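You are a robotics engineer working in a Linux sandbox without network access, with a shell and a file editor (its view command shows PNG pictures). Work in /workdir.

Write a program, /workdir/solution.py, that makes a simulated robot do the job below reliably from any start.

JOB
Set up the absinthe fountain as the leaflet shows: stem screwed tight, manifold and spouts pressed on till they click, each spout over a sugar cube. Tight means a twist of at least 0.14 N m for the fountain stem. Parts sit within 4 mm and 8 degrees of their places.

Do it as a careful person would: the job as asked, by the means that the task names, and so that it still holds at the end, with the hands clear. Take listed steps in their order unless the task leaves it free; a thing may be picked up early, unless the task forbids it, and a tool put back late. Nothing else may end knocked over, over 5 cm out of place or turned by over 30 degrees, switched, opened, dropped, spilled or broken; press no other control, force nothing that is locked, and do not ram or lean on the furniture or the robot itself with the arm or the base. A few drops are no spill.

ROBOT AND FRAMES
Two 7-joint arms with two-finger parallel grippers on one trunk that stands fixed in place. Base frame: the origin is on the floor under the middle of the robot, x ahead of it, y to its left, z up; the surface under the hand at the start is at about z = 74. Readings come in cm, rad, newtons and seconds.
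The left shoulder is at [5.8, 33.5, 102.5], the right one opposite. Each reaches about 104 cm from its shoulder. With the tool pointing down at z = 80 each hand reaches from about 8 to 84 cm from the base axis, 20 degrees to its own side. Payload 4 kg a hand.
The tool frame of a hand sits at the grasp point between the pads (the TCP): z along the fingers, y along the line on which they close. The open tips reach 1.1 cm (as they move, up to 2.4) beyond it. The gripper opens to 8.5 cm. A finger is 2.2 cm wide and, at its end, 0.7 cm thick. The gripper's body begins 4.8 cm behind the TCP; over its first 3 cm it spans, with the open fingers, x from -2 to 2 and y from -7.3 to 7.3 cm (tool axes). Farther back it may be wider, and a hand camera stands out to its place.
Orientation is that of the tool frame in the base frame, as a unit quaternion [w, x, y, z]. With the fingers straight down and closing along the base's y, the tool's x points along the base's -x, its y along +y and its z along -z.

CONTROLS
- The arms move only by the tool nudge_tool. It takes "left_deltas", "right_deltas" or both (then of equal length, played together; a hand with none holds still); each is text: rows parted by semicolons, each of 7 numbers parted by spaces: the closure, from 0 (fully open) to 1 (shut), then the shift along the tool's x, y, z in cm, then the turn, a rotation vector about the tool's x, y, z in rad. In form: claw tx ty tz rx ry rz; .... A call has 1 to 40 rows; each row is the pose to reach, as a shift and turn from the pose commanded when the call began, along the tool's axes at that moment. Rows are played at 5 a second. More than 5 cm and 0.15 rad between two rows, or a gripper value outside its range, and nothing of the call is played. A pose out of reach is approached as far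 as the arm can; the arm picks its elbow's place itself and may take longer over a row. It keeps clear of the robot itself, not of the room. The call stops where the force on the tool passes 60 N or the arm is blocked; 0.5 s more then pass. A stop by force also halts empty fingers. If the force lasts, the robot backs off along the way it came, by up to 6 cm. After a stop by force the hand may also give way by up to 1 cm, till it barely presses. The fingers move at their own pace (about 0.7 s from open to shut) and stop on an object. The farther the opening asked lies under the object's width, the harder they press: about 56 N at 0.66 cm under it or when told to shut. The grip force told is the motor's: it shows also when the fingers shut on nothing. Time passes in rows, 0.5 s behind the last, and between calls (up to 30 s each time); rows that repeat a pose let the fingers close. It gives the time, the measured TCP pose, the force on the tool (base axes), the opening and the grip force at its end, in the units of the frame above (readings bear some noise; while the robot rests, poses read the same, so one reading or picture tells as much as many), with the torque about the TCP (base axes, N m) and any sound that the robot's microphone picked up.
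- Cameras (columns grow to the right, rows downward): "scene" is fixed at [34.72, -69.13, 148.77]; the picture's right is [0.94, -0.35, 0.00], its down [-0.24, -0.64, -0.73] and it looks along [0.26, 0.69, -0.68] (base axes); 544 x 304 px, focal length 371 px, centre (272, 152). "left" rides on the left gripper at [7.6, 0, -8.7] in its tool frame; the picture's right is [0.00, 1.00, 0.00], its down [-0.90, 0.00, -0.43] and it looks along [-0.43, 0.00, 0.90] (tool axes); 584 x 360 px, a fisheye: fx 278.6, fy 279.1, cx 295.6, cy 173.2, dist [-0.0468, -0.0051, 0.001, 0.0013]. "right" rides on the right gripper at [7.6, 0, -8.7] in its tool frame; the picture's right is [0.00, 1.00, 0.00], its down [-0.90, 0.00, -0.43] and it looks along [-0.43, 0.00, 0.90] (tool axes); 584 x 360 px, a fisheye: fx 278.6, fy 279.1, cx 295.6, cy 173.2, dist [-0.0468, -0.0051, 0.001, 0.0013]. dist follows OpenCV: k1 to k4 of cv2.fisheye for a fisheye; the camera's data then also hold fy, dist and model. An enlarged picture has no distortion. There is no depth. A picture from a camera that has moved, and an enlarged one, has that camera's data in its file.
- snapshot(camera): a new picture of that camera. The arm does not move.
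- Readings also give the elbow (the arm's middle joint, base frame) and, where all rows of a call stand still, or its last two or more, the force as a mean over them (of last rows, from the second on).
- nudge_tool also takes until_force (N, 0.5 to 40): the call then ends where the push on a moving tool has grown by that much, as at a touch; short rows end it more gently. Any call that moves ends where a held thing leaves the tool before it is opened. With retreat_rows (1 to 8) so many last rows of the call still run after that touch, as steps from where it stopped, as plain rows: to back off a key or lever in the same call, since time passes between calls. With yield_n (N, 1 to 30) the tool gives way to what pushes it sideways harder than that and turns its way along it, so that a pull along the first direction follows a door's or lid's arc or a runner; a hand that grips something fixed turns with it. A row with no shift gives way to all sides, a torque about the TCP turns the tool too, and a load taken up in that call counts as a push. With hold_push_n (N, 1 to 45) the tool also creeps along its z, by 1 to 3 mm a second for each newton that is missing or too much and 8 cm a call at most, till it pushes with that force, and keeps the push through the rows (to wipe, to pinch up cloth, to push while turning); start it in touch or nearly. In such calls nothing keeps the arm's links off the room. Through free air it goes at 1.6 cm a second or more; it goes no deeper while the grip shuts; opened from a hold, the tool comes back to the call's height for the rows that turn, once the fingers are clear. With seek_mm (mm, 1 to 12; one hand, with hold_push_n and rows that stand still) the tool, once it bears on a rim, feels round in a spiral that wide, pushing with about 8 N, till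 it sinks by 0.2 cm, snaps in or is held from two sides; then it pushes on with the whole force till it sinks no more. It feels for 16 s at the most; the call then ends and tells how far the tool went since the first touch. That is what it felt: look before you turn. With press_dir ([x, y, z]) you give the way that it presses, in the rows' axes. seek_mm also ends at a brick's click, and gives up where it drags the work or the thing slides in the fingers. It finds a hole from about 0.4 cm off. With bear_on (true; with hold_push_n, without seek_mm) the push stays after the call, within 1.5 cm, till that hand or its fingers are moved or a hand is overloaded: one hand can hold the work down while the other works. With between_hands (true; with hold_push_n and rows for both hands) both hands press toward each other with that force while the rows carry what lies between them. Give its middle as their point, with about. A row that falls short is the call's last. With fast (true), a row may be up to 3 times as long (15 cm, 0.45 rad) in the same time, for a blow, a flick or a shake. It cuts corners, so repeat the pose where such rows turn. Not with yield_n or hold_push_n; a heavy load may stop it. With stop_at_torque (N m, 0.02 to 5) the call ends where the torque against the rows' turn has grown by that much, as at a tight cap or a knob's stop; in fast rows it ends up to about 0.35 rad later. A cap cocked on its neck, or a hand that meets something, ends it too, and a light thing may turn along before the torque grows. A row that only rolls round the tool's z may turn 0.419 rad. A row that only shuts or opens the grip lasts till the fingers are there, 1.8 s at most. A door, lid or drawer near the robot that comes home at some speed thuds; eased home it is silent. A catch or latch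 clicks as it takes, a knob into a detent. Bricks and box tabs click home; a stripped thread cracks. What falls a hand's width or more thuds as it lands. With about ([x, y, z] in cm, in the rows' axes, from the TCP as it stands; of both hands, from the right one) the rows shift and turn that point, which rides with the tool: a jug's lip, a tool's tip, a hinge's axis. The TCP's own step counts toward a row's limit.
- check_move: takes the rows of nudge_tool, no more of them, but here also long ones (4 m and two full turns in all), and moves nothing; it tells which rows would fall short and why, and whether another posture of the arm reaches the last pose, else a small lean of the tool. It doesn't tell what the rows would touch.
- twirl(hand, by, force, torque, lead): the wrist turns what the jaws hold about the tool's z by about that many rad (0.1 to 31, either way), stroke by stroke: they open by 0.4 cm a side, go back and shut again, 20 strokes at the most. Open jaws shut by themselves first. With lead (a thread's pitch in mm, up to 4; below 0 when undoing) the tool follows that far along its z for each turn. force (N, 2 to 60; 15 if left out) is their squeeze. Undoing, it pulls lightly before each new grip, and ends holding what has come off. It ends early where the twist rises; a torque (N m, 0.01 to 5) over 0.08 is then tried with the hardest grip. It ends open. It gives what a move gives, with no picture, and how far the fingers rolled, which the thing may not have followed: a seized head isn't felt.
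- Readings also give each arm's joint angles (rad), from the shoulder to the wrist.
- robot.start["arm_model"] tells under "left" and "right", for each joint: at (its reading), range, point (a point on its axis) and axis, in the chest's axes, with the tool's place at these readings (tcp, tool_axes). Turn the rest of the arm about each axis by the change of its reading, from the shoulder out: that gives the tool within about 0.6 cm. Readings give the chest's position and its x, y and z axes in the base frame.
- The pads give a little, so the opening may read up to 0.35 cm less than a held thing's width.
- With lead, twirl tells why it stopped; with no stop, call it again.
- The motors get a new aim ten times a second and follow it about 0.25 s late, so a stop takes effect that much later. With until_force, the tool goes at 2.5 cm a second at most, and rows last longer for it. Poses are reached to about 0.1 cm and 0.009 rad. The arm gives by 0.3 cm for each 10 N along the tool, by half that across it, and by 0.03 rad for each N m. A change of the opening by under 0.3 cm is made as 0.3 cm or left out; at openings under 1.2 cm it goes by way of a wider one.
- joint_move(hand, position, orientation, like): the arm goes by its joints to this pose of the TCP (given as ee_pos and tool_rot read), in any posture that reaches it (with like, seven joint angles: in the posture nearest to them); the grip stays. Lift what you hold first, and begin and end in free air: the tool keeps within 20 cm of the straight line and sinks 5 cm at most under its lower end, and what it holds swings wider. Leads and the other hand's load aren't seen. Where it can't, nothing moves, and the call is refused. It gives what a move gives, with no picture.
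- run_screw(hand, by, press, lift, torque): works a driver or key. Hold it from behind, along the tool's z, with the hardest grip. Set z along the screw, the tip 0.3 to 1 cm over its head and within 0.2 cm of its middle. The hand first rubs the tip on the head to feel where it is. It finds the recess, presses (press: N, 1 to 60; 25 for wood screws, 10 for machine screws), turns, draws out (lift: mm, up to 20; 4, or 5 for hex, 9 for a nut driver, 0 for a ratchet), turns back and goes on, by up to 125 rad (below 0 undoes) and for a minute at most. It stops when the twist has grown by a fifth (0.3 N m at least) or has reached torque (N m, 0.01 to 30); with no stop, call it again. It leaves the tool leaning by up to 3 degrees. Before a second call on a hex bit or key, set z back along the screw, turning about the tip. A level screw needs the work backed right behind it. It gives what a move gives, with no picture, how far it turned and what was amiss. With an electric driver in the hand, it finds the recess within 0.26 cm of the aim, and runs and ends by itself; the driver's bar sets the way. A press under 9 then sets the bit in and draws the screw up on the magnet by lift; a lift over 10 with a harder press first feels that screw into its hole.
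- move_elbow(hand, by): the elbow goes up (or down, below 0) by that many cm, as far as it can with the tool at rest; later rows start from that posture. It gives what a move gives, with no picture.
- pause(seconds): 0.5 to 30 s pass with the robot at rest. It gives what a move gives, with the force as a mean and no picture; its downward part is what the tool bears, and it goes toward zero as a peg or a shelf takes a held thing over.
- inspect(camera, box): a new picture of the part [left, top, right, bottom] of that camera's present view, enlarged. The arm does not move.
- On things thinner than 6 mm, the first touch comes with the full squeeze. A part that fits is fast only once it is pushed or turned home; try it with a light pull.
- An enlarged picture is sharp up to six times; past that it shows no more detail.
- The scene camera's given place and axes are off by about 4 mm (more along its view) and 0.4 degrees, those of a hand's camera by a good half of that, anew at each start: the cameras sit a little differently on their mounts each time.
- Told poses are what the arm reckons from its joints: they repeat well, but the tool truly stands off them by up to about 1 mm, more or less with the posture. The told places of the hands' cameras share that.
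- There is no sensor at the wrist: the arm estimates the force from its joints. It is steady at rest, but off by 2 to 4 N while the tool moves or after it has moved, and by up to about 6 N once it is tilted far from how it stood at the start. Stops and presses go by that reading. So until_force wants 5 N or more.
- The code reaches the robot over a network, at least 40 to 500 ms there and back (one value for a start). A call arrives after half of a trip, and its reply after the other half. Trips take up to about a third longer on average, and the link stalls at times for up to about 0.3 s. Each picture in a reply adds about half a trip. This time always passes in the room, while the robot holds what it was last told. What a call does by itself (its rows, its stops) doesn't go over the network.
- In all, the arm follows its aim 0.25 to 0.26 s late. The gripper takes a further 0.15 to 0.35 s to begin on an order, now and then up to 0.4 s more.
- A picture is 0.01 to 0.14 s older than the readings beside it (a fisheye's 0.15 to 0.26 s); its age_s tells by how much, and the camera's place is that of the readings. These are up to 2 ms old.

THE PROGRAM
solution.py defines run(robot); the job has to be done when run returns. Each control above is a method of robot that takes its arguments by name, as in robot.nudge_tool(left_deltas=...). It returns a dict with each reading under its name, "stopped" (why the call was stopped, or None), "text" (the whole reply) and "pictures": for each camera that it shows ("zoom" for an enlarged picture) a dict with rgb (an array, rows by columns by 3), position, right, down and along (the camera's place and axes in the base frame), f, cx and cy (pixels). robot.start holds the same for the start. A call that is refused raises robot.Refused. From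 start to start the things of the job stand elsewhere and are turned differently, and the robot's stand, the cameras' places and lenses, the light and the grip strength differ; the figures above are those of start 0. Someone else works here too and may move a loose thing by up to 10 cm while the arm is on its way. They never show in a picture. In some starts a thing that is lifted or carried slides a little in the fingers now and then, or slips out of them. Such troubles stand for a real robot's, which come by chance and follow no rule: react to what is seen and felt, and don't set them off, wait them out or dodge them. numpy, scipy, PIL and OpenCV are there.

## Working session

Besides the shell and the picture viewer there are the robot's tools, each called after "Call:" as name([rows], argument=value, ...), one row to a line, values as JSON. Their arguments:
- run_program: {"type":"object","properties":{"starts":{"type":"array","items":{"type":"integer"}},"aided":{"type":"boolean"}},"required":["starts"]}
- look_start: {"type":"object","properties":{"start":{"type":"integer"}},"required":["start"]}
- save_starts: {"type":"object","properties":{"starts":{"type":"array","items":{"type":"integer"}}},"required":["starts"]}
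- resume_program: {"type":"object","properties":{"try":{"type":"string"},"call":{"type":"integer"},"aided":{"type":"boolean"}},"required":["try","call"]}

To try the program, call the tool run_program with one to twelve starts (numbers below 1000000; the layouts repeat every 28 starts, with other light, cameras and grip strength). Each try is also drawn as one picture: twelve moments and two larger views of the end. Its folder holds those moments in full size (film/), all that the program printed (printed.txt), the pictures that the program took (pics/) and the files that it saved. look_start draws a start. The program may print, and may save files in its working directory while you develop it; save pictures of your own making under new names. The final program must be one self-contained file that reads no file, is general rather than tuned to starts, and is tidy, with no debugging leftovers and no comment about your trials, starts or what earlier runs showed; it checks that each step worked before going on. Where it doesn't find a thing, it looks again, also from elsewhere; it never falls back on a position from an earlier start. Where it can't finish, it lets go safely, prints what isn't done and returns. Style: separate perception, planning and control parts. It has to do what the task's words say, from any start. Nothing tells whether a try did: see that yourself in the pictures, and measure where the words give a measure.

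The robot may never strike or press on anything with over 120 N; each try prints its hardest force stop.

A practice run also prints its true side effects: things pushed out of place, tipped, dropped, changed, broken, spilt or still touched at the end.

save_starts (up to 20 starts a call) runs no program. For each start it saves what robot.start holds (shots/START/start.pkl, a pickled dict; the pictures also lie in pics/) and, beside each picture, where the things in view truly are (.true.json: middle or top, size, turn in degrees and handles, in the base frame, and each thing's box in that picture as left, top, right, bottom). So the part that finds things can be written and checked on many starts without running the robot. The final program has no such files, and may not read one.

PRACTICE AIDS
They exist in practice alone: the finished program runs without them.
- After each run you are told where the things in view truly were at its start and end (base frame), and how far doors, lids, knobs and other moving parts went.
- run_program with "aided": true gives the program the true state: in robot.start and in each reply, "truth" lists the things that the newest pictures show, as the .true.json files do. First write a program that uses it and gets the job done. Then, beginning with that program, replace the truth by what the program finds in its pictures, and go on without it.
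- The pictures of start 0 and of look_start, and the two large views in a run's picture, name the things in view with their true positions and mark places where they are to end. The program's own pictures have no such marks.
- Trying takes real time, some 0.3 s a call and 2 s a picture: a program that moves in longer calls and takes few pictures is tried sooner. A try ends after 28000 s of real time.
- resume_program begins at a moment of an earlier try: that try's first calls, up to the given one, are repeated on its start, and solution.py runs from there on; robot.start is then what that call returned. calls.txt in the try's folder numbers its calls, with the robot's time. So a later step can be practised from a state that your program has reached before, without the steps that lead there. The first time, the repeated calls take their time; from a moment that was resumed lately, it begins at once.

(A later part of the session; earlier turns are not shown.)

```bash
cd /workdir; cat src/20_see.py
```

```text
# --------------------------------------------------------------- perception

COLOURS = ('grey', 'gold', 'red', 'wood', 'white')
COLOUR_SHARE = 0.35
CAMERA_MOUNT = np.array([[0.0, -0.9021, -0.4315, 7.6],
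                         [1.0, 0.0, 0.0, 0.0],
                         [0.0, -0.4315, 0.9021, -8.7],
                         [0.0, 0.0, 0.0, 1.0]])


def ramp(value, zero, one):
    return np.clip((value - zero) / (one - zero), 0, 1)


def colour_maps(rgb):
    """How well each pixel fits each of COLOURS."""
    rgb = cv2.GaussianBlur(rgb.astype(np.float32), (0, 0), 0.7)
    red, green, blue = np.moveaxis(np.log(rgb + 12), -1, 0)
    warm, greenish = red - green, 2 * green - red - blue
    grey = ramp(greenish, 0.25, 0.12) * ramp(warm, 0.24, 0.16) * ramp(warm, -0.14, -0.05)
    maps = {'grey': grey,
            'gold': ramp(greenish, 0.1, 0.25) * ramp(warm, -0.05, 0.05),
            'red': ramp(greenish, -0.08, -0.2) * ramp(warm, 0.25, 0.4),
            'wood': ramp(greenish, 0.15, 0.06) * ramp(warm, 0.1, 0.17) * ramp(warm, 0.5, 0.4),
            'white': grey * ramp(warm, 0.18, 0.1) * ramp(rgb[..., 1], 110, 190)}
    return [maps[colour] for colour in COLOURS]


def edge_map(rgb, valid, blur):
    """Thin edges as their strength times the cosine and sine of twice their direction."""
    roots = np.sqrt(rgb.astype(np.float32) + 10)
    roots = cv2.GaussianBlur(2.2 * roots - 1.2 * roots.mean(axis=2, keepdims=True), (0, 0), blur)
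    dx, dy = cv2.Sobel(roots, -1, 1, 0) / 8, cv2.Sobel(roots, -1, 0, 1) / 8
    doubled = np.sum(dx * dx - dy * dy + 2j * dx * dy, axis=2)
    size, angle = np.sqrt(np.abs(doubled)), np.angle(doubled) / 2
    rows, columns = np.indices(size.shape, np.float32)
    ridge = valid.copy()
    for side in (-1, 1):
        ridge &= size >= cv2.remap(size, columns + side * np.cos(angle), rows + side * np.sin(angle), cv2.INTER_LINEAR)
    noise = np.median(size[valid]) + 0.01 if valid.any() else 1.0
    strength = np.maximum(size - 1.8 * noise, 0)
    strength *= ridge / (strength + 2.0 * noise) / np.maximum(np.abs(np.cos(angle)), np.abs(np.sin(angle)))
    return -np.dstack([strength * np.cos(2 * angle), strength * np.sin(2 * angle)])


def widen(edges, blur):
    """Edges blurred so that a single one keeps its strength."""
    return cv2.GaussianBlur(edges, (0, 0), blur) * np.float32(blur * np.sqrt(2 * np.pi))


class Lens:
    """A camera's projection at the place where it stands."""

    def __init__(self, picture, pose):
        self.pose = pose
        self.focal = np.array([picture['f'], picture.get('fy', picture['f'])])
        self.centre = np.array([picture['cx'], picture['cy']])
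        self.distortion = picture['dist'] if picture.get('model') == 'fisheye' else None
        self.size = np.array(picture['rgb'].shape[1::-1])

    @property
    def eye(self):
        return self.pose[:3, 3]

    def project(self, points):
        local = (np.asarray(points) - self.eye) @ self.pose[:3, :3]
        if self.distortion is None:
            return self.centre + self.focal * local[..., :2] / np.maximum(local[..., 2:], 1e-3)
        aside = np.linalg.norm(local[..., :2], axis=-1, keepdims=True) + 1e-9
        angle = np.arctan2(aside, local[..., 2:]).clip(max=1.4)
        bent = angle * np.polyval([*self.distortion[::-1], 1], angle ** 2)
        return self.centre + self.focal * local[..., :2] * bent / aside


def told_pose(picture):
    pose = np.eye(4)
    pose[:3] = np.c_[picture['right'], picture['down'], picture['along'], picture['position']]
    return pose


class View(Lens):
    """A picture of a hand's camera, without what lies behind `covers`, the corners of convex bodies."""

    def __init__(self, picture, tool, mount_error, covers):
        super().__init__(picture, tool @ mount_error @ inverse(tool) @ told_pose(picture))
        self.rgb, self.tool = np.asarray(picture['rgb']), tool
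        valid = np.zeros(self.rgb.shape[:2], np.uint8)
        valid[3:-3, 3:-3] = 1
        if self.distortion is not None:
            cv2.circle(valid, self.centre.astype(int).tolist(), int(self.focal[0] * 0.97) + 100, 0, 200)
        for points in covers:
            if np.all((points - self.eye) @ self.pose[:3, 2] > 0.5):
                cv2.fillConvexPoly(valid, cv2.convexHull(self.project(points).clip(-9999, 9999).astype(np.int32)), 0)
        self.valid = valid > 0

    @cached_property
    def edges(self):
        return edge_map(self.rgb, self.valid, 1.2 if self.distortion is None else 0.8)

    @cached_property
    def colours(self):
        return dict(zip(COLOURS, colour_maps(self.rgb)))

    def index(self, pixels):
        """Where these pixels lie in a flattened picture; those outside go to its rim."""
        pixels = (pixels + 0.5).clip(0, self.size - 1).astype(np.int32)
        return pixels[..., 1] * self.size[0] + pixels[..., 0]

    def shows(self, points):
        return self.valid.ravel()[self.index(self.project(points))]


def nudged(pose, pivot, change):
    """A pose shifted along and turned about the axes of the frame `pivot`."""
    return pivot @ shift(*change[:3]) @ turn(*change[3:]) @ inverse(pivot) @ pose


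def match(kind, pose, view, pivot, changes):
    """How well a view shows the shape at each of some small changes of a pose, and on how much of it."""
    def pixels(points):
        local = apply(inverse(pivot), points)
        motions = [0 * local + axis for axis in np.eye(3)] + [np.cross(axis, local) for axis in np.eye(3)]
        here = view.project(points)
        rates = np.array([view.project(points + 1e-3 * motion @ pivot[:3, :3].T) - here for motion in motions]) * 1e3
        return here.astype(np.float32) + np.tensordot(changes.astype(np.float32), rates.astype(np.float32), 1)

    points, tangents, weights = kind.edges(pose, view.eye)
    shown = view.shows(points)
    if shown.sum() < 10:
        return np.zeros(len(changes)), 0.0
    share = weights[shown].sum() / weights.sum()
    points, tangents, weights = points[shown], tangents[shown], weights[shown]
    along = unit(view.project(points + 0.01 * tangents) - view.project(points))
    places = pixels(points)
    scatter = np.sqrt(np.mean(np.sum((places - places.mean(axis=0)) * along[:, ::-1] * [1, -1], axis=2) ** 2))
    found = widen(view.edges, float(np.clip(0.45 * scatter, 1.2, 12))).reshape(-1, 2)[view.index(places)]
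    agreement = found[..., 0] * (along[:, 0] ** 2 - along[:, 1] ** 2) + found[..., 1] * 2 * along.prod(axis=1)
    scores = agreement.clip(0, 1) @ weights / weights.sum()
    tints = []
    for colour, points in kind.patches(pose, view.eye).items():
        points = points[view.shows(points)]
        if len(points):
            tints.append(view.colours[colour].ravel()[view.index(pixels(points))].mean(axis=1))
    if tints:
        scores = (1 - COLOUR_SHARE) * scores + COLOUR_SHARE * np.mean(tints, axis=0)
    return scores, share


def judge(kind, pose, views, pivot=np.eye(4), changes=np.zeros((1, 6))):
    scores, shares = zip(*[match(kind, pose, view, pivot, changes) for view in views])
    return np.array(shares) @ np.array(scores) / max(sum(shares), 0.3)


def fit(kind, pose, views, doubt, pivot=None):
    """The pose near `pose` that the views support best, and its score from 0 to 1.

    `doubt` gives the standard deviations of the shifts along and the turns about the
    axes of `pivot` (upright axes through the thing's middle if left out).  Samples are
    drawn round the best ones so far, on edges that get sharper as they close in.
    """
    pivot = shift(*apply(pose, kind.middle)) if pivot is None else pivot
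    doubt = np.array(doubt, float)
    free = np.flatnonzero(doubt)
    random = np.random.default_rng(0)
    mean, covariance = np.zeros(len(free)), np.eye(len(free))
    for _ in range(5 + len(free)):
        samples = random.multivariate_normal(mean, covariance, 120 * len(free))
        change, changes = np.zeros(6), np.zeros((len(samples), 6))
        change[free], changes[:, free] = mean * doubt[free], (samples - mean) * doubt[free]
        scores = judge(kind, nudged(pose, pivot, change), views, pivot, changes) - 0.003 * np.sum(samples ** 2, axis=1)
        best = samples[np.argsort(-scores)[:len(samples) // 12]]
        mean, covariance = best.mean(axis=0), 1.3 * np.atleast_2d(np.cov(best.T)) + 0.1 * covariance
    change[free] = mean * doubt[free]
    pose = nudged(pose, pivot, change)
    return pose, float(judge(kind, pose, views)[0])


def resting_doubt(thing, slack):
    """How a thing that rests on a level surface may have moved, by about `slack` at its rim."""
    has_heading = thing.kind.period or abs(thing.pose[2, 2]) < 0.9
    return [slack, slack, 0, 0, 0, min(0.25, slack / thing.kind.radius) if has_heading else 0]


def estimate_mount_error(views, thing):
    """How a hand's camera sits off its told place, from several views of one upright round thing."""
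    top = UP * thing.kind.surface[:, 2].max()
    sightings = [apply(fit(thing.kind, pose, [view], [0.1, 0.1, 0.25, 0, 0, 0])[0], top) for view, pose in views]

    def error(values):
        return CAMERA_MOUNT @ shift(*values[:3]) @ turn(*values[3:6]) @ inverse(CAMERA_MOUNT)

    def misfit(values):
        terms = [values[:3] / 0.22, values[3:6] / 0.004]
        for (view, _), seen in zip(views, sightings):
            off = apply(view.tool @ error(values) @ inverse(view.tool), seen) - [*values[6:], thing.pose[2, 3] + top[2]]
            ray = unit(seen - view.eye)
            terms.append((off - 0.85 * ray * (off @ ray)) / 0.03)
        return np.concatenate(terms)

    found = optimize.least_squares(misfit, np.r_[np.zeros(6), thing.pose[:2, 3]], x_scale=[1, 1, 1] + [0.02] * 3 + [1, 1])
    if np.sqrt(np.mean(found.fun[6:] ** 2)) > 2.5:
        raise Trouble(f'the views of the {thing.kind.name} do not agree')
    return error(found.x)


class Overview:
    """Several views laid over each other on level planes, to search a part of the table."""

    CELL, MARGIN, DIRECTIONS = 0.2, 120, 12

    def __init__(self, views, low, high):
        self.views, self.low = views, np.array(low, float)
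        self.shape = np.round((np.array(high) - low) / self.CELL).astype(int)
        self.sheets = [self.rectify(view) for view in views]
        self.planes = {}

    def rectify(self, view):
        """A view's weighted edges and colours on the table round the point under the camera."""
        height = view.eye[2] - TABLE
        half = int(1.25 * height / self.CELL)
        y, x = np.meshgrid(*[np.arange(-half, half + 1) * self.CELL] * 2)
        pixels = view.project(view.eye + np.dstack([x, y, 0 * x - height])).astype(np.float32)
        valid = cv2.remap(view.valid.astype(np.uint8), pixels, None, cv2.INTER_NEAREST) > 0
        rgb = cv2.remap(view.rgb, pixels, None, cv2.INTER_LINEAR)
        weight = valid * np.maximum((height ** 2 / (height ** 2 + x * x + y * y)) ** 3 - 0.058, 0)
        sheet = np.dstack([widen(edge_map(rgb, valid, 0.7), 1.1), *colour_maps(rgb), np.ones(x.shape)])
        return (sheet * weight[..., None]).astype(np.float32)

    def plane(self, level):
        """Edges by direction, and colours, at `level` half-centimetres over the table (0 to 100)."""
        if level not in self.planes:
            total = 0
            for view, sheet in zip(self.views, self.sheets):
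                scale = 1 - level / 2 / (view.eye[2] - TABLE)
                x, y = (view.eye[:2] - self.low) / self.CELL + self.MARGIN - scale * (len(sheet) // 2)
                total = total + cv2.warpAffine(sheet, np.array([[scale, 0, y], [0, scale, x]]),
                                               (self.shape + 2 * self.MARGIN)[::-1].tolist())
            cosine, sine, *colours = np.moveaxis(total[..., :-1] / (total[..., -1:] + 0.02), -1, 0)
            layers = [cosine * np.float32(np.cos(angle)) + sine * np.float32(np.sin(angle))
                      for angle in around(self.DIRECTIONS)]
            self.planes[level] = [(100 * layer.clip(0, 1)).astype(np.uint8) for layer in layers + colours]
        return self.planes[level]

    def probes(self, kind, rest):
        """Points of a resting shape as seen from above, with tangent, colour (-1 at an edge) and weight."""
        pose, eye = lifted(rest, TABLE), np.array([0.1, 0, 500])
        points, tangents, weights = kind.edges(pose, eye)
        patches = {colour: spots for colour, spots in kind.patches(pose, eye).items() if len(spots)}
        groups = [(points, tangents, -1, weights, 1 - COLOUR_SHARE * bool(patches), 130)]
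        groups += [(spots, 0 * spots, COLOURS.index(colour), np.ones(len(spots)), COLOUR_SHARE / len(patches), 40)
                   for colour, spots in patches.items()]
        rows = []
        for points, tangents, colour, weights, share, most in groups:
            usable = np.flatnonzero((points[:, 2] < TABLE + 12) & (np.abs(tangents[:, 2]) < 0.95))
            pick = np.random.default_rng(0).permutation(usable)[:most]
            rows.append(np.c_[points[pick], tangents[pick], np.full(len(pick), colour),
                              share * weights[pick] / weights[pick].sum()])
        return np.vstack(rows)

    def candidates(self, kind, rest):
        """Likely places for a shape at rest, the best first."""
        period = kind.period if abs(rest[2, 2]) > 0.99 else 2 * np.pi
        yaws = np.arange(0, period + 1e-6, np.clip(0.5 / kind.radius, 0.05, 0.2))
        probes = self.probes(kind, rest)
        best, best_yaw = np.zeros(self.shape, np.float32), np.zeros(self.shape)
        for yaw in yaws:
            score = np.zeros(self.shape, np.float32)
            cells = np.round(apply(turn(z=yaw), probes[:, :3])[:, :2] / self.CELL).astype(int) + self.MARGIN
            for (i, j), (_, _, z, dx, dy, _, colour, weight) in zip(cells, probes):
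                direction = round((np.pi / 2 - np.arctan2(dy, dx) - yaw) * self.DIRECTIONS / np.pi) % self.DIRECTIONS
                layer = self.plane(round(2 * (z - TABLE)))[direction if colour < 0 else self.DIRECTIONS + int(colour)]
                score += np.float32(weight / 100) * layer[i:i + self.shape[0], j:j + self.shape[1]]
            best_yaw[score > best] = yaw
            best = np.maximum(best, score)
        peaks = np.argwhere((best == ndimage.maximum_filter(best, 13)) & (best > 0.1))
        return [Thing(kind, shift(*(self.low + cell * self.CELL), TABLE) @ turn(z=best_yaw[tuple(cell)]) @ rest)
                for cell in sorted(peaks, key=lambda cell: -best[tuple(cell)])[:60]]

    def refine(self, thing):
        """Fits a thing to the three views that show it best, and returns its score."""
        points = thing.surface()[::7]
        views = sorted(self.views, key=lambda view: -view.shows(points).mean() ** 2 / np.linalg.norm(view.eye - thing.middle))
        fits = [fit(thing.kind, thing.pose, [view], resting_doubt(thing, 0.25)) for view in views[:3]]
        thing.pose = max(fits, key=lambda found: found[1])[0]
        return np.mean([score for _, score in fits])

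    def identify(self, kind, count, known):
        """Up to `count` things of a kind, at places that the `known` things leave free."""
        def free(thing, others):
            return not any(other.covers(thing.middle) or thing.covers(other.middle) for other in others)

        rests = [(rest, known) for rest in kind.rests]
        for block in [thing for thing in known if thing.kind is BLOCK and kind is CUBE]:
            rests.insert(0, (shift(z=BLOCK_TOP), [thing for thing in known if thing is not block]))
        scored = []
        for rank, (rest, others) in enumerate(rests):
            options = (thing for thing in self.candidates(kind, rest)
                       if free(thing, others) and (others is known or block.covers(thing.middle)))
            scored += [(self.refine(thing) - 0.1 * bool(rank), thing) for thing in itertools.islice(options, count + 2)]
        found = []
        for score, thing in sorted(scored, key=lambda entry: -entry[0]):
            if score > 0.3 and free(thing, found):
                found.append(thing)
        return found[:count]
```

```bash
cd /workdir; cat src/30_plan.py src/35_grasps.py
```

```text
# ----------------------------------------------------------------- planning

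FULL_GAP = 8.5


def tip_reach(gap):
    """How far the fingertips stand beyond the TCP at an opening."""
    return np.interp(gap, [0, 2, 4, 6, 7.5, FULL_GAP], [2.45, 2.46, 2.28, 1.93, 1.5, 1.13])


def hand_balls(gap):
    """Balls (x, y, z, radius) in the tool frame that cover the hand."""
    tip, half = tip_reach(gap), gap / 2
    finger = [(x, half + out, tip - back, radius) for x in (-0.65, 0, 0.65)
              for out, back, radius in ((0.35, 0.4, 0.45), (0.65, 1.2, 0.7))]
    finger += [(0, half + 0.6, tip - 2.4, 1.15), (0, half + 0.8, tip - 3.8, 1.4), (0, half + 1.9, tip - 5.2, 1.4),
               (0, half * 0.55 + 3.6, -5.8, 1.6), (0, half * 0.25 + 4.9, -7.9, 1.8)]
    body = [(0, 0, -6.6, 2.2), (0, 0, -10.0, 3.9), (8.0, 0, -9.8, 2.2), (5.0, 0, -11.5, 1.8), (-4.2, 0, -10.0, 2.8)]
    body += [(5.6, y, -15.4, 2.6) for y in (-2.6, 0, 2.6)] + [(0, 0, -back, 4.8) for back in (14, 18, 22, 26, 31)]
    return np.array(finger + [(x, -y, z, r) for x, y, z, r in finger] + body)


def shells(balls):
    """Points all round each ball."""
    return balls[:, None, :3] + balls[:, None, 3:] * unit(np.array(list(itertools.product((-1, 0, 1), repeat=3))))


def finger_shells(gap):
    """Points round the parts of the hand that its own camera sees; the space between the pads stays free."""
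    balls = hand_balls(gap)
    balls = balls[balls[:, 2] > -7]
    points, side = shells(balls), np.sign(balls[:, 1:2])
    points[..., 1] += side * np.maximum(0, gap / 2 - side * points[..., 1])
    return points


class Kinematics:
    """An arm as shoulder, elbow and wrist, solved with the elbow up."""

    def __init__(self, model, chest):
        points, axes = np.array(model['point']), np.array(model['axis'])
        corners = np.array([points[1], points[3], points[5], model['tcp']])
        links = np.diff(corners, axis=0)
        self.shoulder = np.array(chest) + [points[0, 0], points[0, 1], points[1, 2]]
        self.lengths = np.linalg.norm(links, axis=1)
        self.signs = np.ones(7)
        self.signs[0] = np.sign(axes[0, 2])
        self.signs[2::2] = np.sign(np.sum(axes[2::2] * links, axis=1))
        self.limits = np.array(model['range']) + [0.12, -0.12]
        self.flange = np.eye(4)
        self.flange[:3, :3] = np.round(self.forward(model['at'])[0][:3, :3].T @ np.array(model['tool_axes']).T)

    def forward(self, joints):
        """The tool's pose and the places of shoulder, elbow and wrist."""
        q = self.signs * joints
        pose, places = shift(*self.shoulder), []
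        for k, length in enumerate(self.lengths):
            places.append(pose[:3, 3])
            pose = pose @ turn(z=q[2 * k]) @ turn(y=q[2 * k + 1]) @ shift(z=length)
        return pose @ turn(z=q[6]) @ self.flange, np.array(places)

    def span(self, bend):
        upper, fore, _ = self.lengths
        return np.sqrt(upper ** 2 + fore ** 2 + 2 * upper * fore * np.cos(bend))

    def wrist(self, pose):
        return pose[:3, 3] - self.lengths[2] * pose[:3, 2] - self.shoulder

    def solve(self, pose):
        """The joint angles for a tool pose, or None where it is out of reach."""
        upper, fore, _ = self.lengths
        wrist = self.wrist(pose)
        cosine = (wrist @ wrist - upper ** 2 - fore ** 2) / (2 * upper * fore)
        if abs(cosine) >= 1:
            return None
        bend, swing = np.arccos(cosine), np.arctan2(wrist[1], wrist[0])
        lean = np.arctan2(np.hypot(*wrist[:2]), wrist[2]) - np.arctan2(fore * np.sin(bend), upper + fore * cosine)
        rest = (turn(z=swing) @ turn(y=lean + bend)).T @ pose @ self.flange.T
        for flip in (1, -1):
            joints = self.signs * [swing, lean, 0, bend, np.arctan2(flip * rest[1, 2], flip * rest[0, 2]),
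                                   flip * np.arccos(np.clip(rest[2, 2], -1, 1)),
                                   np.arctan2(flip * rest[2, 1], -flip * rest[2, 0])]
            if abs(joints[4]) < 2.0 and np.all((joints > self.limits[:, 0]) & (joints < self.limits[:, 1])):
                return joints
        return None

    def raised(self, joints, height):
        """The posture with the tool higher up, drawn in as far as the reach asks."""
        pose = lifted(self.forward(joints)[0], height)
        wrist = self.wrist(pose)
        room = np.sqrt(max(self.span(0.4) ** 2 - wrist[2] ** 2, 1.0))
        pose[:2, 3] -= wrist[:2] * max(0.0, 1 - room / np.hypot(*wrist[:2]))
        higher = self.solve(pose)
        return higher if higher is not None and np.abs(higher - joints).max() < 1.5 else None

    def balls(self, joints, gap, load=None):
        """Balls in the base frame that cover arm, hand and load (points in the tool frame)."""
        pose, (shoulder, elbow, wrist) = self.forward(joints)
        balls = hand_balls(gap)
        if load is not None:
            balls = np.vstack([balls, np.c_[load, np.full(len(load), 0.3)]])
        links = np.vstack([np.linspace(shoulder, elbow, 6)[2:], np.linspace(elbow, wrist, 5)])
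        return np.vstack([np.c_[apply(pose, balls[:, :3]), balls[:, 3]], np.c_[links, np.full(len(links), 5.5)]])


class Space:
    """What a hand has to keep clear of: things, the other arm and the table."""

    def __init__(self, things, balls=None, floor=TABLE):
        self.tree = cKDTree(np.vstack([[[0, 0, 0]]] + [thing.surface() for thing in things]))
        self.balls, self.floor = balls, floor

    def with_balls(self, balls):
        other = copy.copy(self)
        other.balls = balls
        return other

    def gaps(self, balls):
        """The room round each ball, the table left aside."""
        room = self.tree.query(balls[:, :3], distance_upper_bound=15)[0].clip(max=15) - balls[:, 3]
        if self.balls is not None:
            apart = np.linalg.norm(balls[:, None, :3] - self.balls[:, :3], axis=2) - self.balls[:, 3]
            room = np.minimum(room, apart.min(axis=1) - balls[:, 3])
        return room

    def clearance(self, balls):
        return min(self.gaps(balls).min(), (balls[:, 2] - balls[:, 3]).min() - self.floor)

    def hides(self, eye, point, spare):
        """Whether a thing stands in the line of sight, up to `spare` before its end."""
        ray = np.linspace(eye, point - unit(point - eye) * spare, 25)
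        return self.gaps(np.c_[ray, np.zeros(len(ray))]).min() < 1.5


def plan_route(arm, start, goal, space, gap, load):
    """The postures to pass on the way to `goal`, each reached by a straight joint move."""
    def room(joints):
        return space.clearance(arm.balls(joints, gap, load))

    ends = [(arm.forward(q)[0][:3, 3], room(q)) for q in (start, goal)]

    def passable(a, b):
        path = np.linspace(a, b, 4 + int(np.abs((b - a) * [4, 4, 2, 3, 1.5, 2, 1]).sum() * 5))
        places = np.array([arm.forward(q)[0][:3, 3] for q in path])
        if places[:, 2].min() < min(places[0, 2], places[-1, 2]) - 3.0:
            return False
        if np.linalg.norm(places - np.linspace(places[0], places[-1], len(path)), axis=1).max() > 14:
            return False
        return all(room(q) >= min([3.0] + [free - 0.3 + 0.2 * np.linalg.norm(place - end) for end, free in ends])
                   for q, place in zip(path, places))

    if passable(start, goal):
        return [goal]
    for height in (4, 8, 14, 22, 30):
        for shares in ((0.5,), (0, 1), (0, 0.5, 1), (0, 0.25, 0.5, 0.75, 1)):
            stops = [arm.raised(start + share * (goal - start), height) for share in shares]
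            route = [start] + [stop for stop in stops if stop is not None] + [goal]
            if all(passable(a, b) for a, b in zip(route, route[1:])):
                return route[1:]
    return None


def plan_view(arm, joints, point, height, space, gap, load=None):
    """A tool pose that looks down on `point` from `height` above it, or None."""
    out = unit((point - arm.shoulder) * [1, 1, 0])
    options = []
    for lean, yaw in itertools.product((0.2, 0.4, 0.6, 0.0, -0.25), around(12)):
        tool = shift(*point) @ turn(*np.cross(out, UP) * lean) @ turn(z=yaw) @ DOWN @ shift(z=-height / np.cos(lean))
        posture = arm.solve(tool)
        if posture is not None and posture[3] > 0.4 and space.clearance(arm.balls(posture, gap, load)) > 2:
            hidden = space.hides(apply(tool, CAMERA_MOUNT[:3, 3]), point, 9)
            options.append((abs(lean - 0.15) * 6 + abs(posture[6]) + 0.2 * np.abs(posture - joints).max() + 4 * hidden, tool))
    return min(options, key=lambda option: option[0])[1] if options else None


@dataclass(eq=False)
class Grasp:
    """A way to hold a thing: `pose` is the tool's in the thing's frame."""
    pose: np.ndarray
    width: float
    squeeze: float
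    opening: float
    cost: float
    fits: bool


def pinches(frame, width, depth, pitches, squeeze=1.0, spare=2.0, cost=0.0, fits=True):
    """Grasps that close along the y of `frame`, their tips `depth` beyond its origin, each leaning by a pitch."""
    return [Grasp(frame @ turn(y=pitch) @ shift(z=depth - tip_reach(width)), width, squeeze,
                  min(FULL_GAP, width + spare), cost + 3 * abs(pitch), fits and abs(pitch) < 0.55) for pitch in pitches]


def from_above(height, yaw=0.0):
    return shift(z=height) @ turn(z=yaw) @ DOWN


def from_aside(height):
    """Frames that point at the axis of a round thing, with the camera toward its foot or its top."""
    return [shift(z=height) @ turn(y=np.pi / 2) @ turn(z=yaw) for yaw in (0, np.pi)]


def spout_grasps():
    grasps = []
    for yaw in (0, np.pi):
        grasps += pinches(shift(x=0.45) @ from_above(0.8, yaw), 1.4, 0.5, (0, 0.17, -0.17), spare=1.4)
        for side in (1, -1):
            flank = turn(x=side * np.pi / 2)
            for pitch in (0, 0.26, 0.52):
                depth = (0.6 - 1.1 * np.sin(pitch)) / np.cos(pitch)
                grasps += pinches(shift(VALVE_OFFSET, 0, 1.18) @ flank @ turn(z=yaw), 2.53, depth, [pitch], fits=False)
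                grasps += pinches(shift(VALVE_OFFSET, 0, 2.3 + 0.6 * pitch) @ flank @ turn(z=yaw + np.pi / 2),
                                  1.6, depth, [pitch], spare=1.4, cost=1.0, fits=False)
    return grasps


LEANS = (0, 0.26, 0.52, 0.7)
GRASPS = {
    STEM: pinches(from_above(10.95), 2.76, 2.1, [0]) + [
        grasp for frame in from_aside(5.4) for depth, cost in ((1.3, 0), (0.85, 0.5), (0.6, 1))
        for grasp in pinches(frame, 2.6, depth, LEANS[:3], spare=2.4, cost=cost, fits=False)],
    GLASS: pinches(from_above(8.5), 5.6, 1.6, LEANS, squeeze=0.5),
    GRILLE: pinches(from_above(1.3), 5.72, 0.6, LEANS),
    CUBE: pinches(from_above(1.0), 1.6, 0.65, [0], 0.35, 1.0) + pinches(from_above(1.15), 1.6, 0.45, LEANS[1:3], 0.35, 1.0),
    MANIFOLD: [grasp for yaw in around(24)[:12] for grasp in pinches(from_above(4.2, yaw), 4.78, 1.1, LEANS[:3])],
    SPOUT: spout_grasps(),
    SEAL: pinches(shift(y=1.75) @ from_above(2.75), 1.3, 0.55, LEANS[:3], squeeze=0.6, spare=1.0),
    GLOBE: pinches(from_above(10.4), 5.64, 0.7, LEANS, squeeze=0.5),
    LID: pinches(from_above(3.25), 1.8, 0.8, LEANS),
}
BACK, RISE = 8.0, 6.0


@dataclass(eq=False)
class Stance:
    """An arm with a grasp on a thing at `pose`."""
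    cost: float
    arm: Kinematics
    grasp: Grasp
    pose: np.ndarray

    @property
    def tool(self):
        return self.pose @ self.grasp.pose


def poses_alike(kind, pose):
    """The poses in which a thing looks and sits as in this one."""
    return [pose @ turn(z=angle) for angle in around(round(2 * np.pi / kind.period) if kind.period else 24)]


def strain(arm, tool, grasp, space):
    """How awkward it is to come to a tool pose and to lift from it; infinite where it can't be done."""
    tips = [(x, side * (grasp.width / 2 + y), tip_reach(grasp.width)) for x in (-1.1, 1.1) for y in (0, 0.7) for side in (-1, 1)]
    if tool[2, 2] > 0.4 or apply(tool, tips)[:, 2].min() < TABLE + 0.1:
        return np.inf
    postures = []
    for pose in (lifted(tool, RISE), tool, tool @ shift(z=-BACK)):
        postures.append(arm.solve(pose))
        if postures[-1] is None or np.abs(postures[-1] - postures[0]).max() > 1.0:
            return np.inf
    balls = arm.balls(postures[1], grasp.opening)
    if (balls[:, 2] - balls[:, 3]).min() < TABLE - 0.05:
        return np.inf
    ways = [0 * UP, 2 * UP, RISE * UP, *np.outer((-2, -5, -BACK), tool[:3, 2])]
    room = space.gaps(np.vstack([balls + [*way, 0] for way in ways])).min()
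    if room < 0.05:
        return np.inf
    hidden = space.hides(apply(tool @ shift(z=-BACK), CAMERA_MOUNT[:3, 3]), apply(tool, [0, 0, 2]), 7)
    bend = min(posture[3] for posture in postures)
    return 1.5 * max(0, 1.8 - room) + 5 * max(0, 0.6 - bend) + 0.15 * abs(postures[1][6]) + hidden


def stances(holds, kind, pose, space):
    """The best stance on a thing at `pose` for each (arm, grasp) that has one."""
    found = {}
    for arm, grasp in holds:
        best = min((Stance(grasp.cost + strain(arm, alike @ grasp.pose, grasp, space), arm, grasp, alike)
                    for alike in poses_alike(kind, pose)), key=lambda stance: stance.cost)
        if best.cost < np.inf:
            found[arm, grasp] = best
    return found


def plan_meeting(kind, give, take, space):
    """Where one arm holds a thing upright for the other to take: both their stances, or None."""
    heading = give.grasp.pose[:3, 2]
    if give.arm is take.arm or abs(heading[2]) > 0.6:
        return None
    side = np.sign(give.arm.shoulder[1])
    options = []
    for z, x, y, forward in itertools.product((16, 22, 28), (40, 48), (0, -10, 10, -20), (0.2, 0.7)):
        pose = shift(x, y, TABLE + z) @ turn(z=side * (forward - np.pi / 2) - np.arctan2(heading[1], heading[0]))
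        postures = [give.arm.solve(pose @ give.grasp.pose @ shift(z=-back)) for back in (0, BACK)]
        if any(posture is None for posture in postures) or np.abs(postures[0] - postures[1]).max() > 1:
            continue
        balls = give.arm.balls(postures[0], give.grasp.width, apply(inverse(give.grasp.pose), kind.surface[::5]))
        if min(space.clearance(balls), space.clearance(give.arm.balls(postures[1], give.grasp.opening))) < 4:
            continue
        beside = space.with_balls(give.arm.balls(postures[0], give.grasp.width))
        for taken in stances([(take.arm, take.grasp)], kind, pose, beside).values():
            options.append((Stance(0, give.arm, give.grasp, pose), taken))
        if len(options) > 3:
            break
    return min(options, key=lambda pair: pair[1].cost, default=None)


@dataclass
class Transfer:
    """A pick and a placing, with a handover between them if `meeting` is given."""
    pick: Stance
    place: Stance
    meeting: tuple = None
    final: bool = True


def join(kind, picks, places, space):
    """The easiest transfer from one of the picks to one of the places, or None."""
    pairs = sorted(itertools.product(picks.values(), places.values()), key=lambda pair: pair[0].cost + pair[1].cost)
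    for pick, place in pairs:
        if pick.arm is place.arm and pick.grasp is place.grasp:
            return Transfer(pick, place)
    for pick, place in pairs:
        meeting = plan_meeting(kind, pick, place, space)
        if meeting:
            return Transfer(pick, place, meeting)
    return None


def free_poses(thing, space):
    """Poses on the table, as the thing rests now, with room all round; the roomiest first."""
    rest = max(thing.kind.rests, key=lambda rest: rest[2, :3] @ thing.pose[2, :3])
    spots = np.array([(x, y, TABLE + 1, thing.kind.radius) for x in range(36, 68, 4) for y in range(-32, 44, 4)], float)
    room = space.gaps(spots)
    order = np.argsort(0.1 * np.hypot(spots[:, 0] - 42, spots[:, 1]) - room.clip(max=5))
    yaws = around(6) if thing.kind.period or abs(rest[2, 2]) < 0.9 else [0]
    return [shift(*spots[k, :2], TABLE) @ turn(z=yaw) @ rest for k in order if room[k] > 1.5 for yaw in yaws]


def plan_transfer(arms, thing, goal, space, held=None):
    """The next transfer that brings a thing to `goal`: there itself, or to a place on the table on the way.

    `held` is the (arm, grasp) that has the thing already, if any.
    """
    kind = thing.kind
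    holds = list(itertools.product(arms, GRASPS[kind]))
    picks = {held: Stance(0, *held, thing.pose)} if held else stances(holds, kind, thing.pose, space)
    places = stances([hold for hold in holds if hold[1].fits], kind, goal, space)
    if not picks or not places:
        raise Trouble(f'no hand gets at the {kind.name}' + (' or its place' if picks else ''))
    transfer = join(kind, picks, places, space)
    if transfer:
        return transfer
    for pose in free_poses(thing, space)[:90]:
        puts = stances(picks, kind, pose, space)
        if puts and join(kind, stances(holds, kind, pose, space), places, space):
            hold = min(puts, key=lambda hold: picks[hold].cost + puts[hold].cost)
            return Transfer(picks[hold], puts[hold], final=False)
    raise Trouble(f'there is no way to bring the {kind.name} to its place')
```

```bash
cd /workdir; cat src/40_control.py src/45_place.py
```

```text
# ------------------------------------------------------------------ control

class Hand:
    """One arm with its gripper and its camera."""

    def __init__(self, robot, side, readings):
        self.robot, self.side, self.readings = robot, side, readings
        self.arm = Kinematics(robot.start['arm_model'][side], robot.start['chest position'])
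        self.outward = np.sign(self.arm.shoulder[1])
        self.home = shift(33, 46 * self.outward, TABLE + 32) @ turn(z=0.9 * self.outward) @ DOWN
        self.aim = self.pose
        self.claw = float(np.clip(1 - self.gap / FULL_GAP, 0, 1))
        self.mount_error = np.eye(4)
        self.held = self.hold = self.grasp = None
        self.clicked = False

    def read(self, name):
        return np.array(self.readings[f'{self.side}_{name}'], float)

    @property
    def pose(self):
        w, x, y, z = self.read('tool_rot')
        pose = shift(*self.read('ee_pos'))
        pose[:3, :3] = Rotation.from_quat([x, y, z, w]).as_matrix()
        return pose

    @property
    def gap(self):
        return float(self.read('finger_gap'))

    @property
    def joints(self):
        return self.read('joint angles')

    @property
    def force(self):
        return self.read('contact_force')

    def load(self):
        """Points of the held thing in the tool frame."""
        return None if self.held is None else apply(self.hold, self.held.kind.surface[::5])

    def balls(self):
        return self.arm.balls(self.joints, self.gap, self.load())

    def call(self, control, **arguments):
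        try:
            reply = getattr(self.robot, control)(**arguments)
        except self.robot.Refused as refusal:
            raise Trouble(f'{control} was refused: {refusal}') from None
        self.readings.update(reply)
        self.clicked |= 'snap' in str(reply.get('heard'))
        if self.held is not None:
            thing = self.held
            thing.pose = self.pose @ self.hold
            if 'left the tool' in str(reply['stopped']) or self.gap < self.grasp.width - 0.8:
                self.held, self.aim = None, self.pose
                raise Lost(thing, f'the {thing.kind.name} slipped out of the {self.side} hand')
        return reply

    def play(self, poses, **options):
        """Plays tool poses as rows, and keeps track of the commanded pose."""
        steps = [inverse(self.aim) @ pose for pose in poses]
        rows = [[self.claw, *step[:3, 3], *rotation_vector(step)] for step in steps]
        text = '; '.join(' '.join(f'{value:.4f}' for value in row) for row in rows)
        reply = self.call('nudge_tool', **{f'{self.side}_deltas': text}, **options)
        self.aim = poses[-1] if not reply['stopped'] and distance(self.pose, poses[-1]) < 2.2 else self.pose
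        return reply

    def line(self, target, step=2.0, **options):
        """Moves the tool straight toward a pose, and tells whether nothing stopped it."""
        way = inverse(self.aim) @ target
        spin = rotation_vector(way)
        count = int(min(40, 1 + max(np.linalg.norm(way[:3, 3]) / step, np.linalg.norm(spin) / 0.1)))
        poses = [self.aim @ shift(*way[:3, 3] * share) @ turn(*spin * share) for share in np.arange(1, count + 1) / count]
        return not self.play(poses, **options)['stopped']

    def move(self, target, step=2.0, **options):
        if not self.line(target, step, **options) or distance(self.pose, target) > 0.5:
            raise Trouble(f'the {self.side} hand did not get where it should')

    def grip(self, gap):
        self.claw = float(np.clip(1 - gap / FULL_GAP, 0, 1))
        self.play([self.aim])

    def take(self, thing, grasp):
        """Closes the fingers on a thing."""
        self.grip(grasp.width - grasp.squeeze)
        if abs(self.gap - grasp.width) > 0.5 or self.read('gripper_force') < 3:
            self.grip(grasp.opening)
            raise Lost(thing, f'the {self.side} fingers did not close on the {thing.kind.name}')
        self.held, self.hold, self.grasp = thing, inverse(self.pose) @ thing.pose, grasp

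    def release(self):
        self.held = None
        self.grip(self.grasp.opening)

    def back_off(self):
        self.line(self.aim @ shift(z=-BACK))

    def swing(self, joints, pose=None):
        """Moves by the joints to a posture."""
        pose = self.arm.forward(joints)[0] if pose is None else pose
        x, y, z, w = Rotation.from_matrix(pose[:3, :3]).as_quat().tolist()
        reply = self.call('joint_move', hand=self.side, position=pose[:3, 3].tolist(),
                          orientation=[w, x, y, z], like=joints.tolist())
        self.aim = self.pose if reply['stopped'] else pose
        if reply['stopped']:
            raise Trouble(f'the {self.side} arm was stopped on its way: {reply["stopped"]}')

    def travel(self, target, space):
        """Goes to a tool pose by a way that is clear."""
        goal = self.arm.solve(target)
        route = None if goal is None else plan_route(self.arm, self.joints, goal, space, self.gap, self.load())
        if route is None:
            raise Trouble(f'the {self.side} arm finds no clear way')
        for stop in route[:-1]:
            self.swing(stop)
        self.swing(goal, target)

    def touch_down(self, target):
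        """Lowers the tool gently toward a pose; returns how far above it something stopped it."""
        self.line(target, step=0.15, until_force=6)
        return self.pose[2, 3] - target[2, 3]

    def press(self, limit):
        """Presses down, giving way sideways, till a click or till the force is at its limit."""
        free = self.force
        self.touch_down(lifted(self.aim, -2.0))
        for _ in range(30):
            x, y, push = self.force - free
            if self.clicked or push > limit:
                break
            self.play([shift(0.015 * x, 0.015 * y, -min(0.2, 0.03 * (limit + 2 - push))) @ self.aim] * 4)

    def view(self, picture, covers):
        fingers = apply(self.pose, finger_shells(self.gap))
        return View(picture, self.pose, self.mount_error, np.vstack([fingers, shells(covers)]))

    def snapshot(self, covers):
        return self.view(self.call('snapshot', camera=self.side)['pictures'][self.side], covers)

    def inspect(self, point, radius, covers):
        """An enlarged view of what lies within `radius` of a point."""
        lens = Lens(self.robot.start['pictures'][self.side], self.pose @ CAMERA_MOUNT)
        half = np.clip(lens.focal[0] * radius / np.linalg.norm(point - lens.eye), 30, 170)
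        centre = lens.project(point).clip(half, lens.size - 1 - half)
        box = np.r_[centre - half, centre + half].round().astype(int).tolist()
        return self.view(self.call('inspect', camera=self.side, box=box)['pictures']['zoom'], covers)


STOCK = {LEAFLET: 1, BASE: 1, BLOCK: 1, SEAL: 1, SPOUT: 2, GLOBE: 1, GLASS: 2, STEM: 1, MANIFOLD: 1,
         GRILLE: 2, LID: 1, CUBE: 2}
TABLE_LOW, TABLE_HIGH = np.array([26.0, -50.0]), np.array([102.0, 72.0])
SURVEY_POINTS = [(x, y) for y, row in ((48, 1), (21, -1), (-33, 1), (-6, -1)) for x in (44, 62, 79)[::row]]


class Workplace:
    """The things on the table as far as they are known, and the looking that keeps this true."""

    def __init__(self, hands):
        self.hands, self.things = hands, []

    def other(self, hand):
        return self.hands[hand is self.hands[0]]

    def loose(self, kind):
        return [thing for thing in self.things if thing.kind is kind and not thing.fitted]

    def space(self, hand=None, without=None):
        """What is in a hand's way; till the leaflet is found, that is all up to its height."""
        apart = [without] + [each.held for each in self.hands]
        return Space([thing for thing in self.things if thing not in apart], hand and self.other(hand).balls(),
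                     TABLE if self.loose(LEAFLET) else TABLE + 25)

    def park(self, hand):
        if distance(hand.pose, hand.home) > 1:
            hand.travel(hand.home, self.space(hand))

    def go(self, hand, tool):
        self.park(self.other(hand))
        hand.travel(tool, self.space(hand))

    def covers(self, hand, point, thing=None):
        """Balls round what the hands put between a camera and a point."""
        eye = apply(hand.pose, CAMERA_MOUNT[:3, 3])
        other = self.other(hand)
        balls = other.arm.balls(other.joints, other.gap)
        if hand.held not in (None, thing):
            balls = np.vstack([balls, np.c_[hand.held.surface()[::3], np.full(len(hand.held.kind.surface[::3]), 0.7)]])
        return balls[np.linalg.norm(balls[:, :3] - eye, axis=1) < np.linalg.norm(point - eye) + 0.5]

    def scan(self, points):
        """Views from above on these points of the table."""
        views = []
        for point in np.c_[points, np.full(len(points), TABLE)]:
            for hand in sorted(self.hands, key=lambda hand: np.linalg.norm(point - hand.arm.shoulder)):
                space = self.space().with_balls(self.other(hand).arm.balls(self.other(hand).arm.solve(self.other(hand).home), FULL_GAP))
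                tool = plan_view(hand.arm, hand.joints, point, 29.5, space, hand.gap, hand.load())
                if tool is not None:
                    self.go(hand, tool)
                    views.append(hand.snapshot(self.covers(hand, point)))
                    break
        if not views:
            raise Trouble('no hand gets a view of the table')
        return views

    def overview(self, near=None, angle=0.0):
        """An overview of the whole table, or of the part round a point."""
        if near is None:
            return Overview(self.scan(SURVEY_POINTS), TABLE_LOW, TABLE_HIGH)
        ring = near[:2] + 10 * np.c_[np.cos(around(4) + angle), np.sin(around(4) + angle)]
        return Overview(self.scan(ring.clip((38, -42), (82, 62))), np.maximum(near[:2] - 22, TABLE_LOW),
                        np.minimum(near[:2] + 22, TABLE_HIGH))

    def missing(self):
        counts = {kind: count - sum(thing.kind is kind for thing in self.things) for kind, count in STOCK.items()}
        return {kind: count for kind, count in counts.items() if count}

    def take_stock(self, near=None):
        """Looks for all that is missing: round a point first, then over the whole table."""
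        for place, angle in ([] if near is None else [(near, 0), (near, np.pi / 4)]) + [(None, 0)]:
            if self.missing():
                overview = self.overview(place, angle)
                for kind, count in self.missing().items():
                    self.things += overview.identify(kind, count, self.things)

    def sight(self, hand, thing, doubt, point=None, radius=None):
        """Measures a thing's pose in an enlarged view of it, or of its part round `point`."""
        point = thing.middle if point is None else point
        view = hand.inspect(point, radius or thing.kind.radius + 1.5, self.covers(hand, point, thing))
        pose, score = fit(thing.kind, thing.pose, [view], doubt, shift(*point))
        if score < 0.38:
            raise Lost(thing, f'the {thing.kind.name} is not where it was')
        return pose, view

    def sight_held(self, hand, slack=1.0):
        """Measures how the held thing sits between the fingers."""
        thing = hand.held
        view = hand.inspect(thing.middle, thing.kind.radius + 1.5, self.covers(hand, thing.middle, thing))
        doubt = slack * np.array([0.15, 0.03, 0.15, 0.01, 0.05, 0.02 if thing.kind.period else 0])
        pose, score = fit(thing.kind, thing.pose, [view], doubt, hand.pose @ shift(z=1.5))
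        if score > judge(thing.kind, thing.pose, [view])[0] + 0.02:
            thing.pose, hand.hold = pose, inverse(hand.pose) @ pose

    def calibrate(self, hand):
        """Finds how a hand's camera sits on its mount, by looking at one thing from all round."""
        shoulder = hand.arm.shoulder
        thing = min((thing for kind in (GRILLE, SEAL, LID, MANIFOLD) for thing in self.loose(kind)),
                    key=lambda thing: abs(np.hypot(*(thing.middle - shoulder)[:2]) - 48))
        top = np.array([*thing.middle[:2], thing.surface()[:, 2].max()])
        heading = np.arctan2(top[1] - shoulder[1], top[0] - shoulder[0])
        hand.mount_error, views = np.eye(4), []
        self.park(self.other(hand))
        for k, (back, aside) in enumerate([(8, 0), (22, 7), (8, 0), (22, -7)] * 2):
            for more in (0, 4, 8):
                yaw = heading + hand.outward * (0.4 + k * np.pi / 4)
                tool = shift(*top) @ turn(z=yaw) @ DOWN @ shift(0, aside, -back - more)
                posture = hand.arm.solve(tool)
                if posture is not None and self.space(hand).clearance(hand.arm.balls(posture, hand.gap)) > 2:
                    self.go(hand, tool)
                    pose, view = self.sight(hand, thing, resting_doubt(thing, 0.4))
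                    views.append((view, pose))
                    break
        if len(views) < 5:
            raise Trouble(f'the {hand.side} hand gets too few views of the {thing.kind.name}')
        hand.mount_error = estimate_mount_error(views, thing)
```

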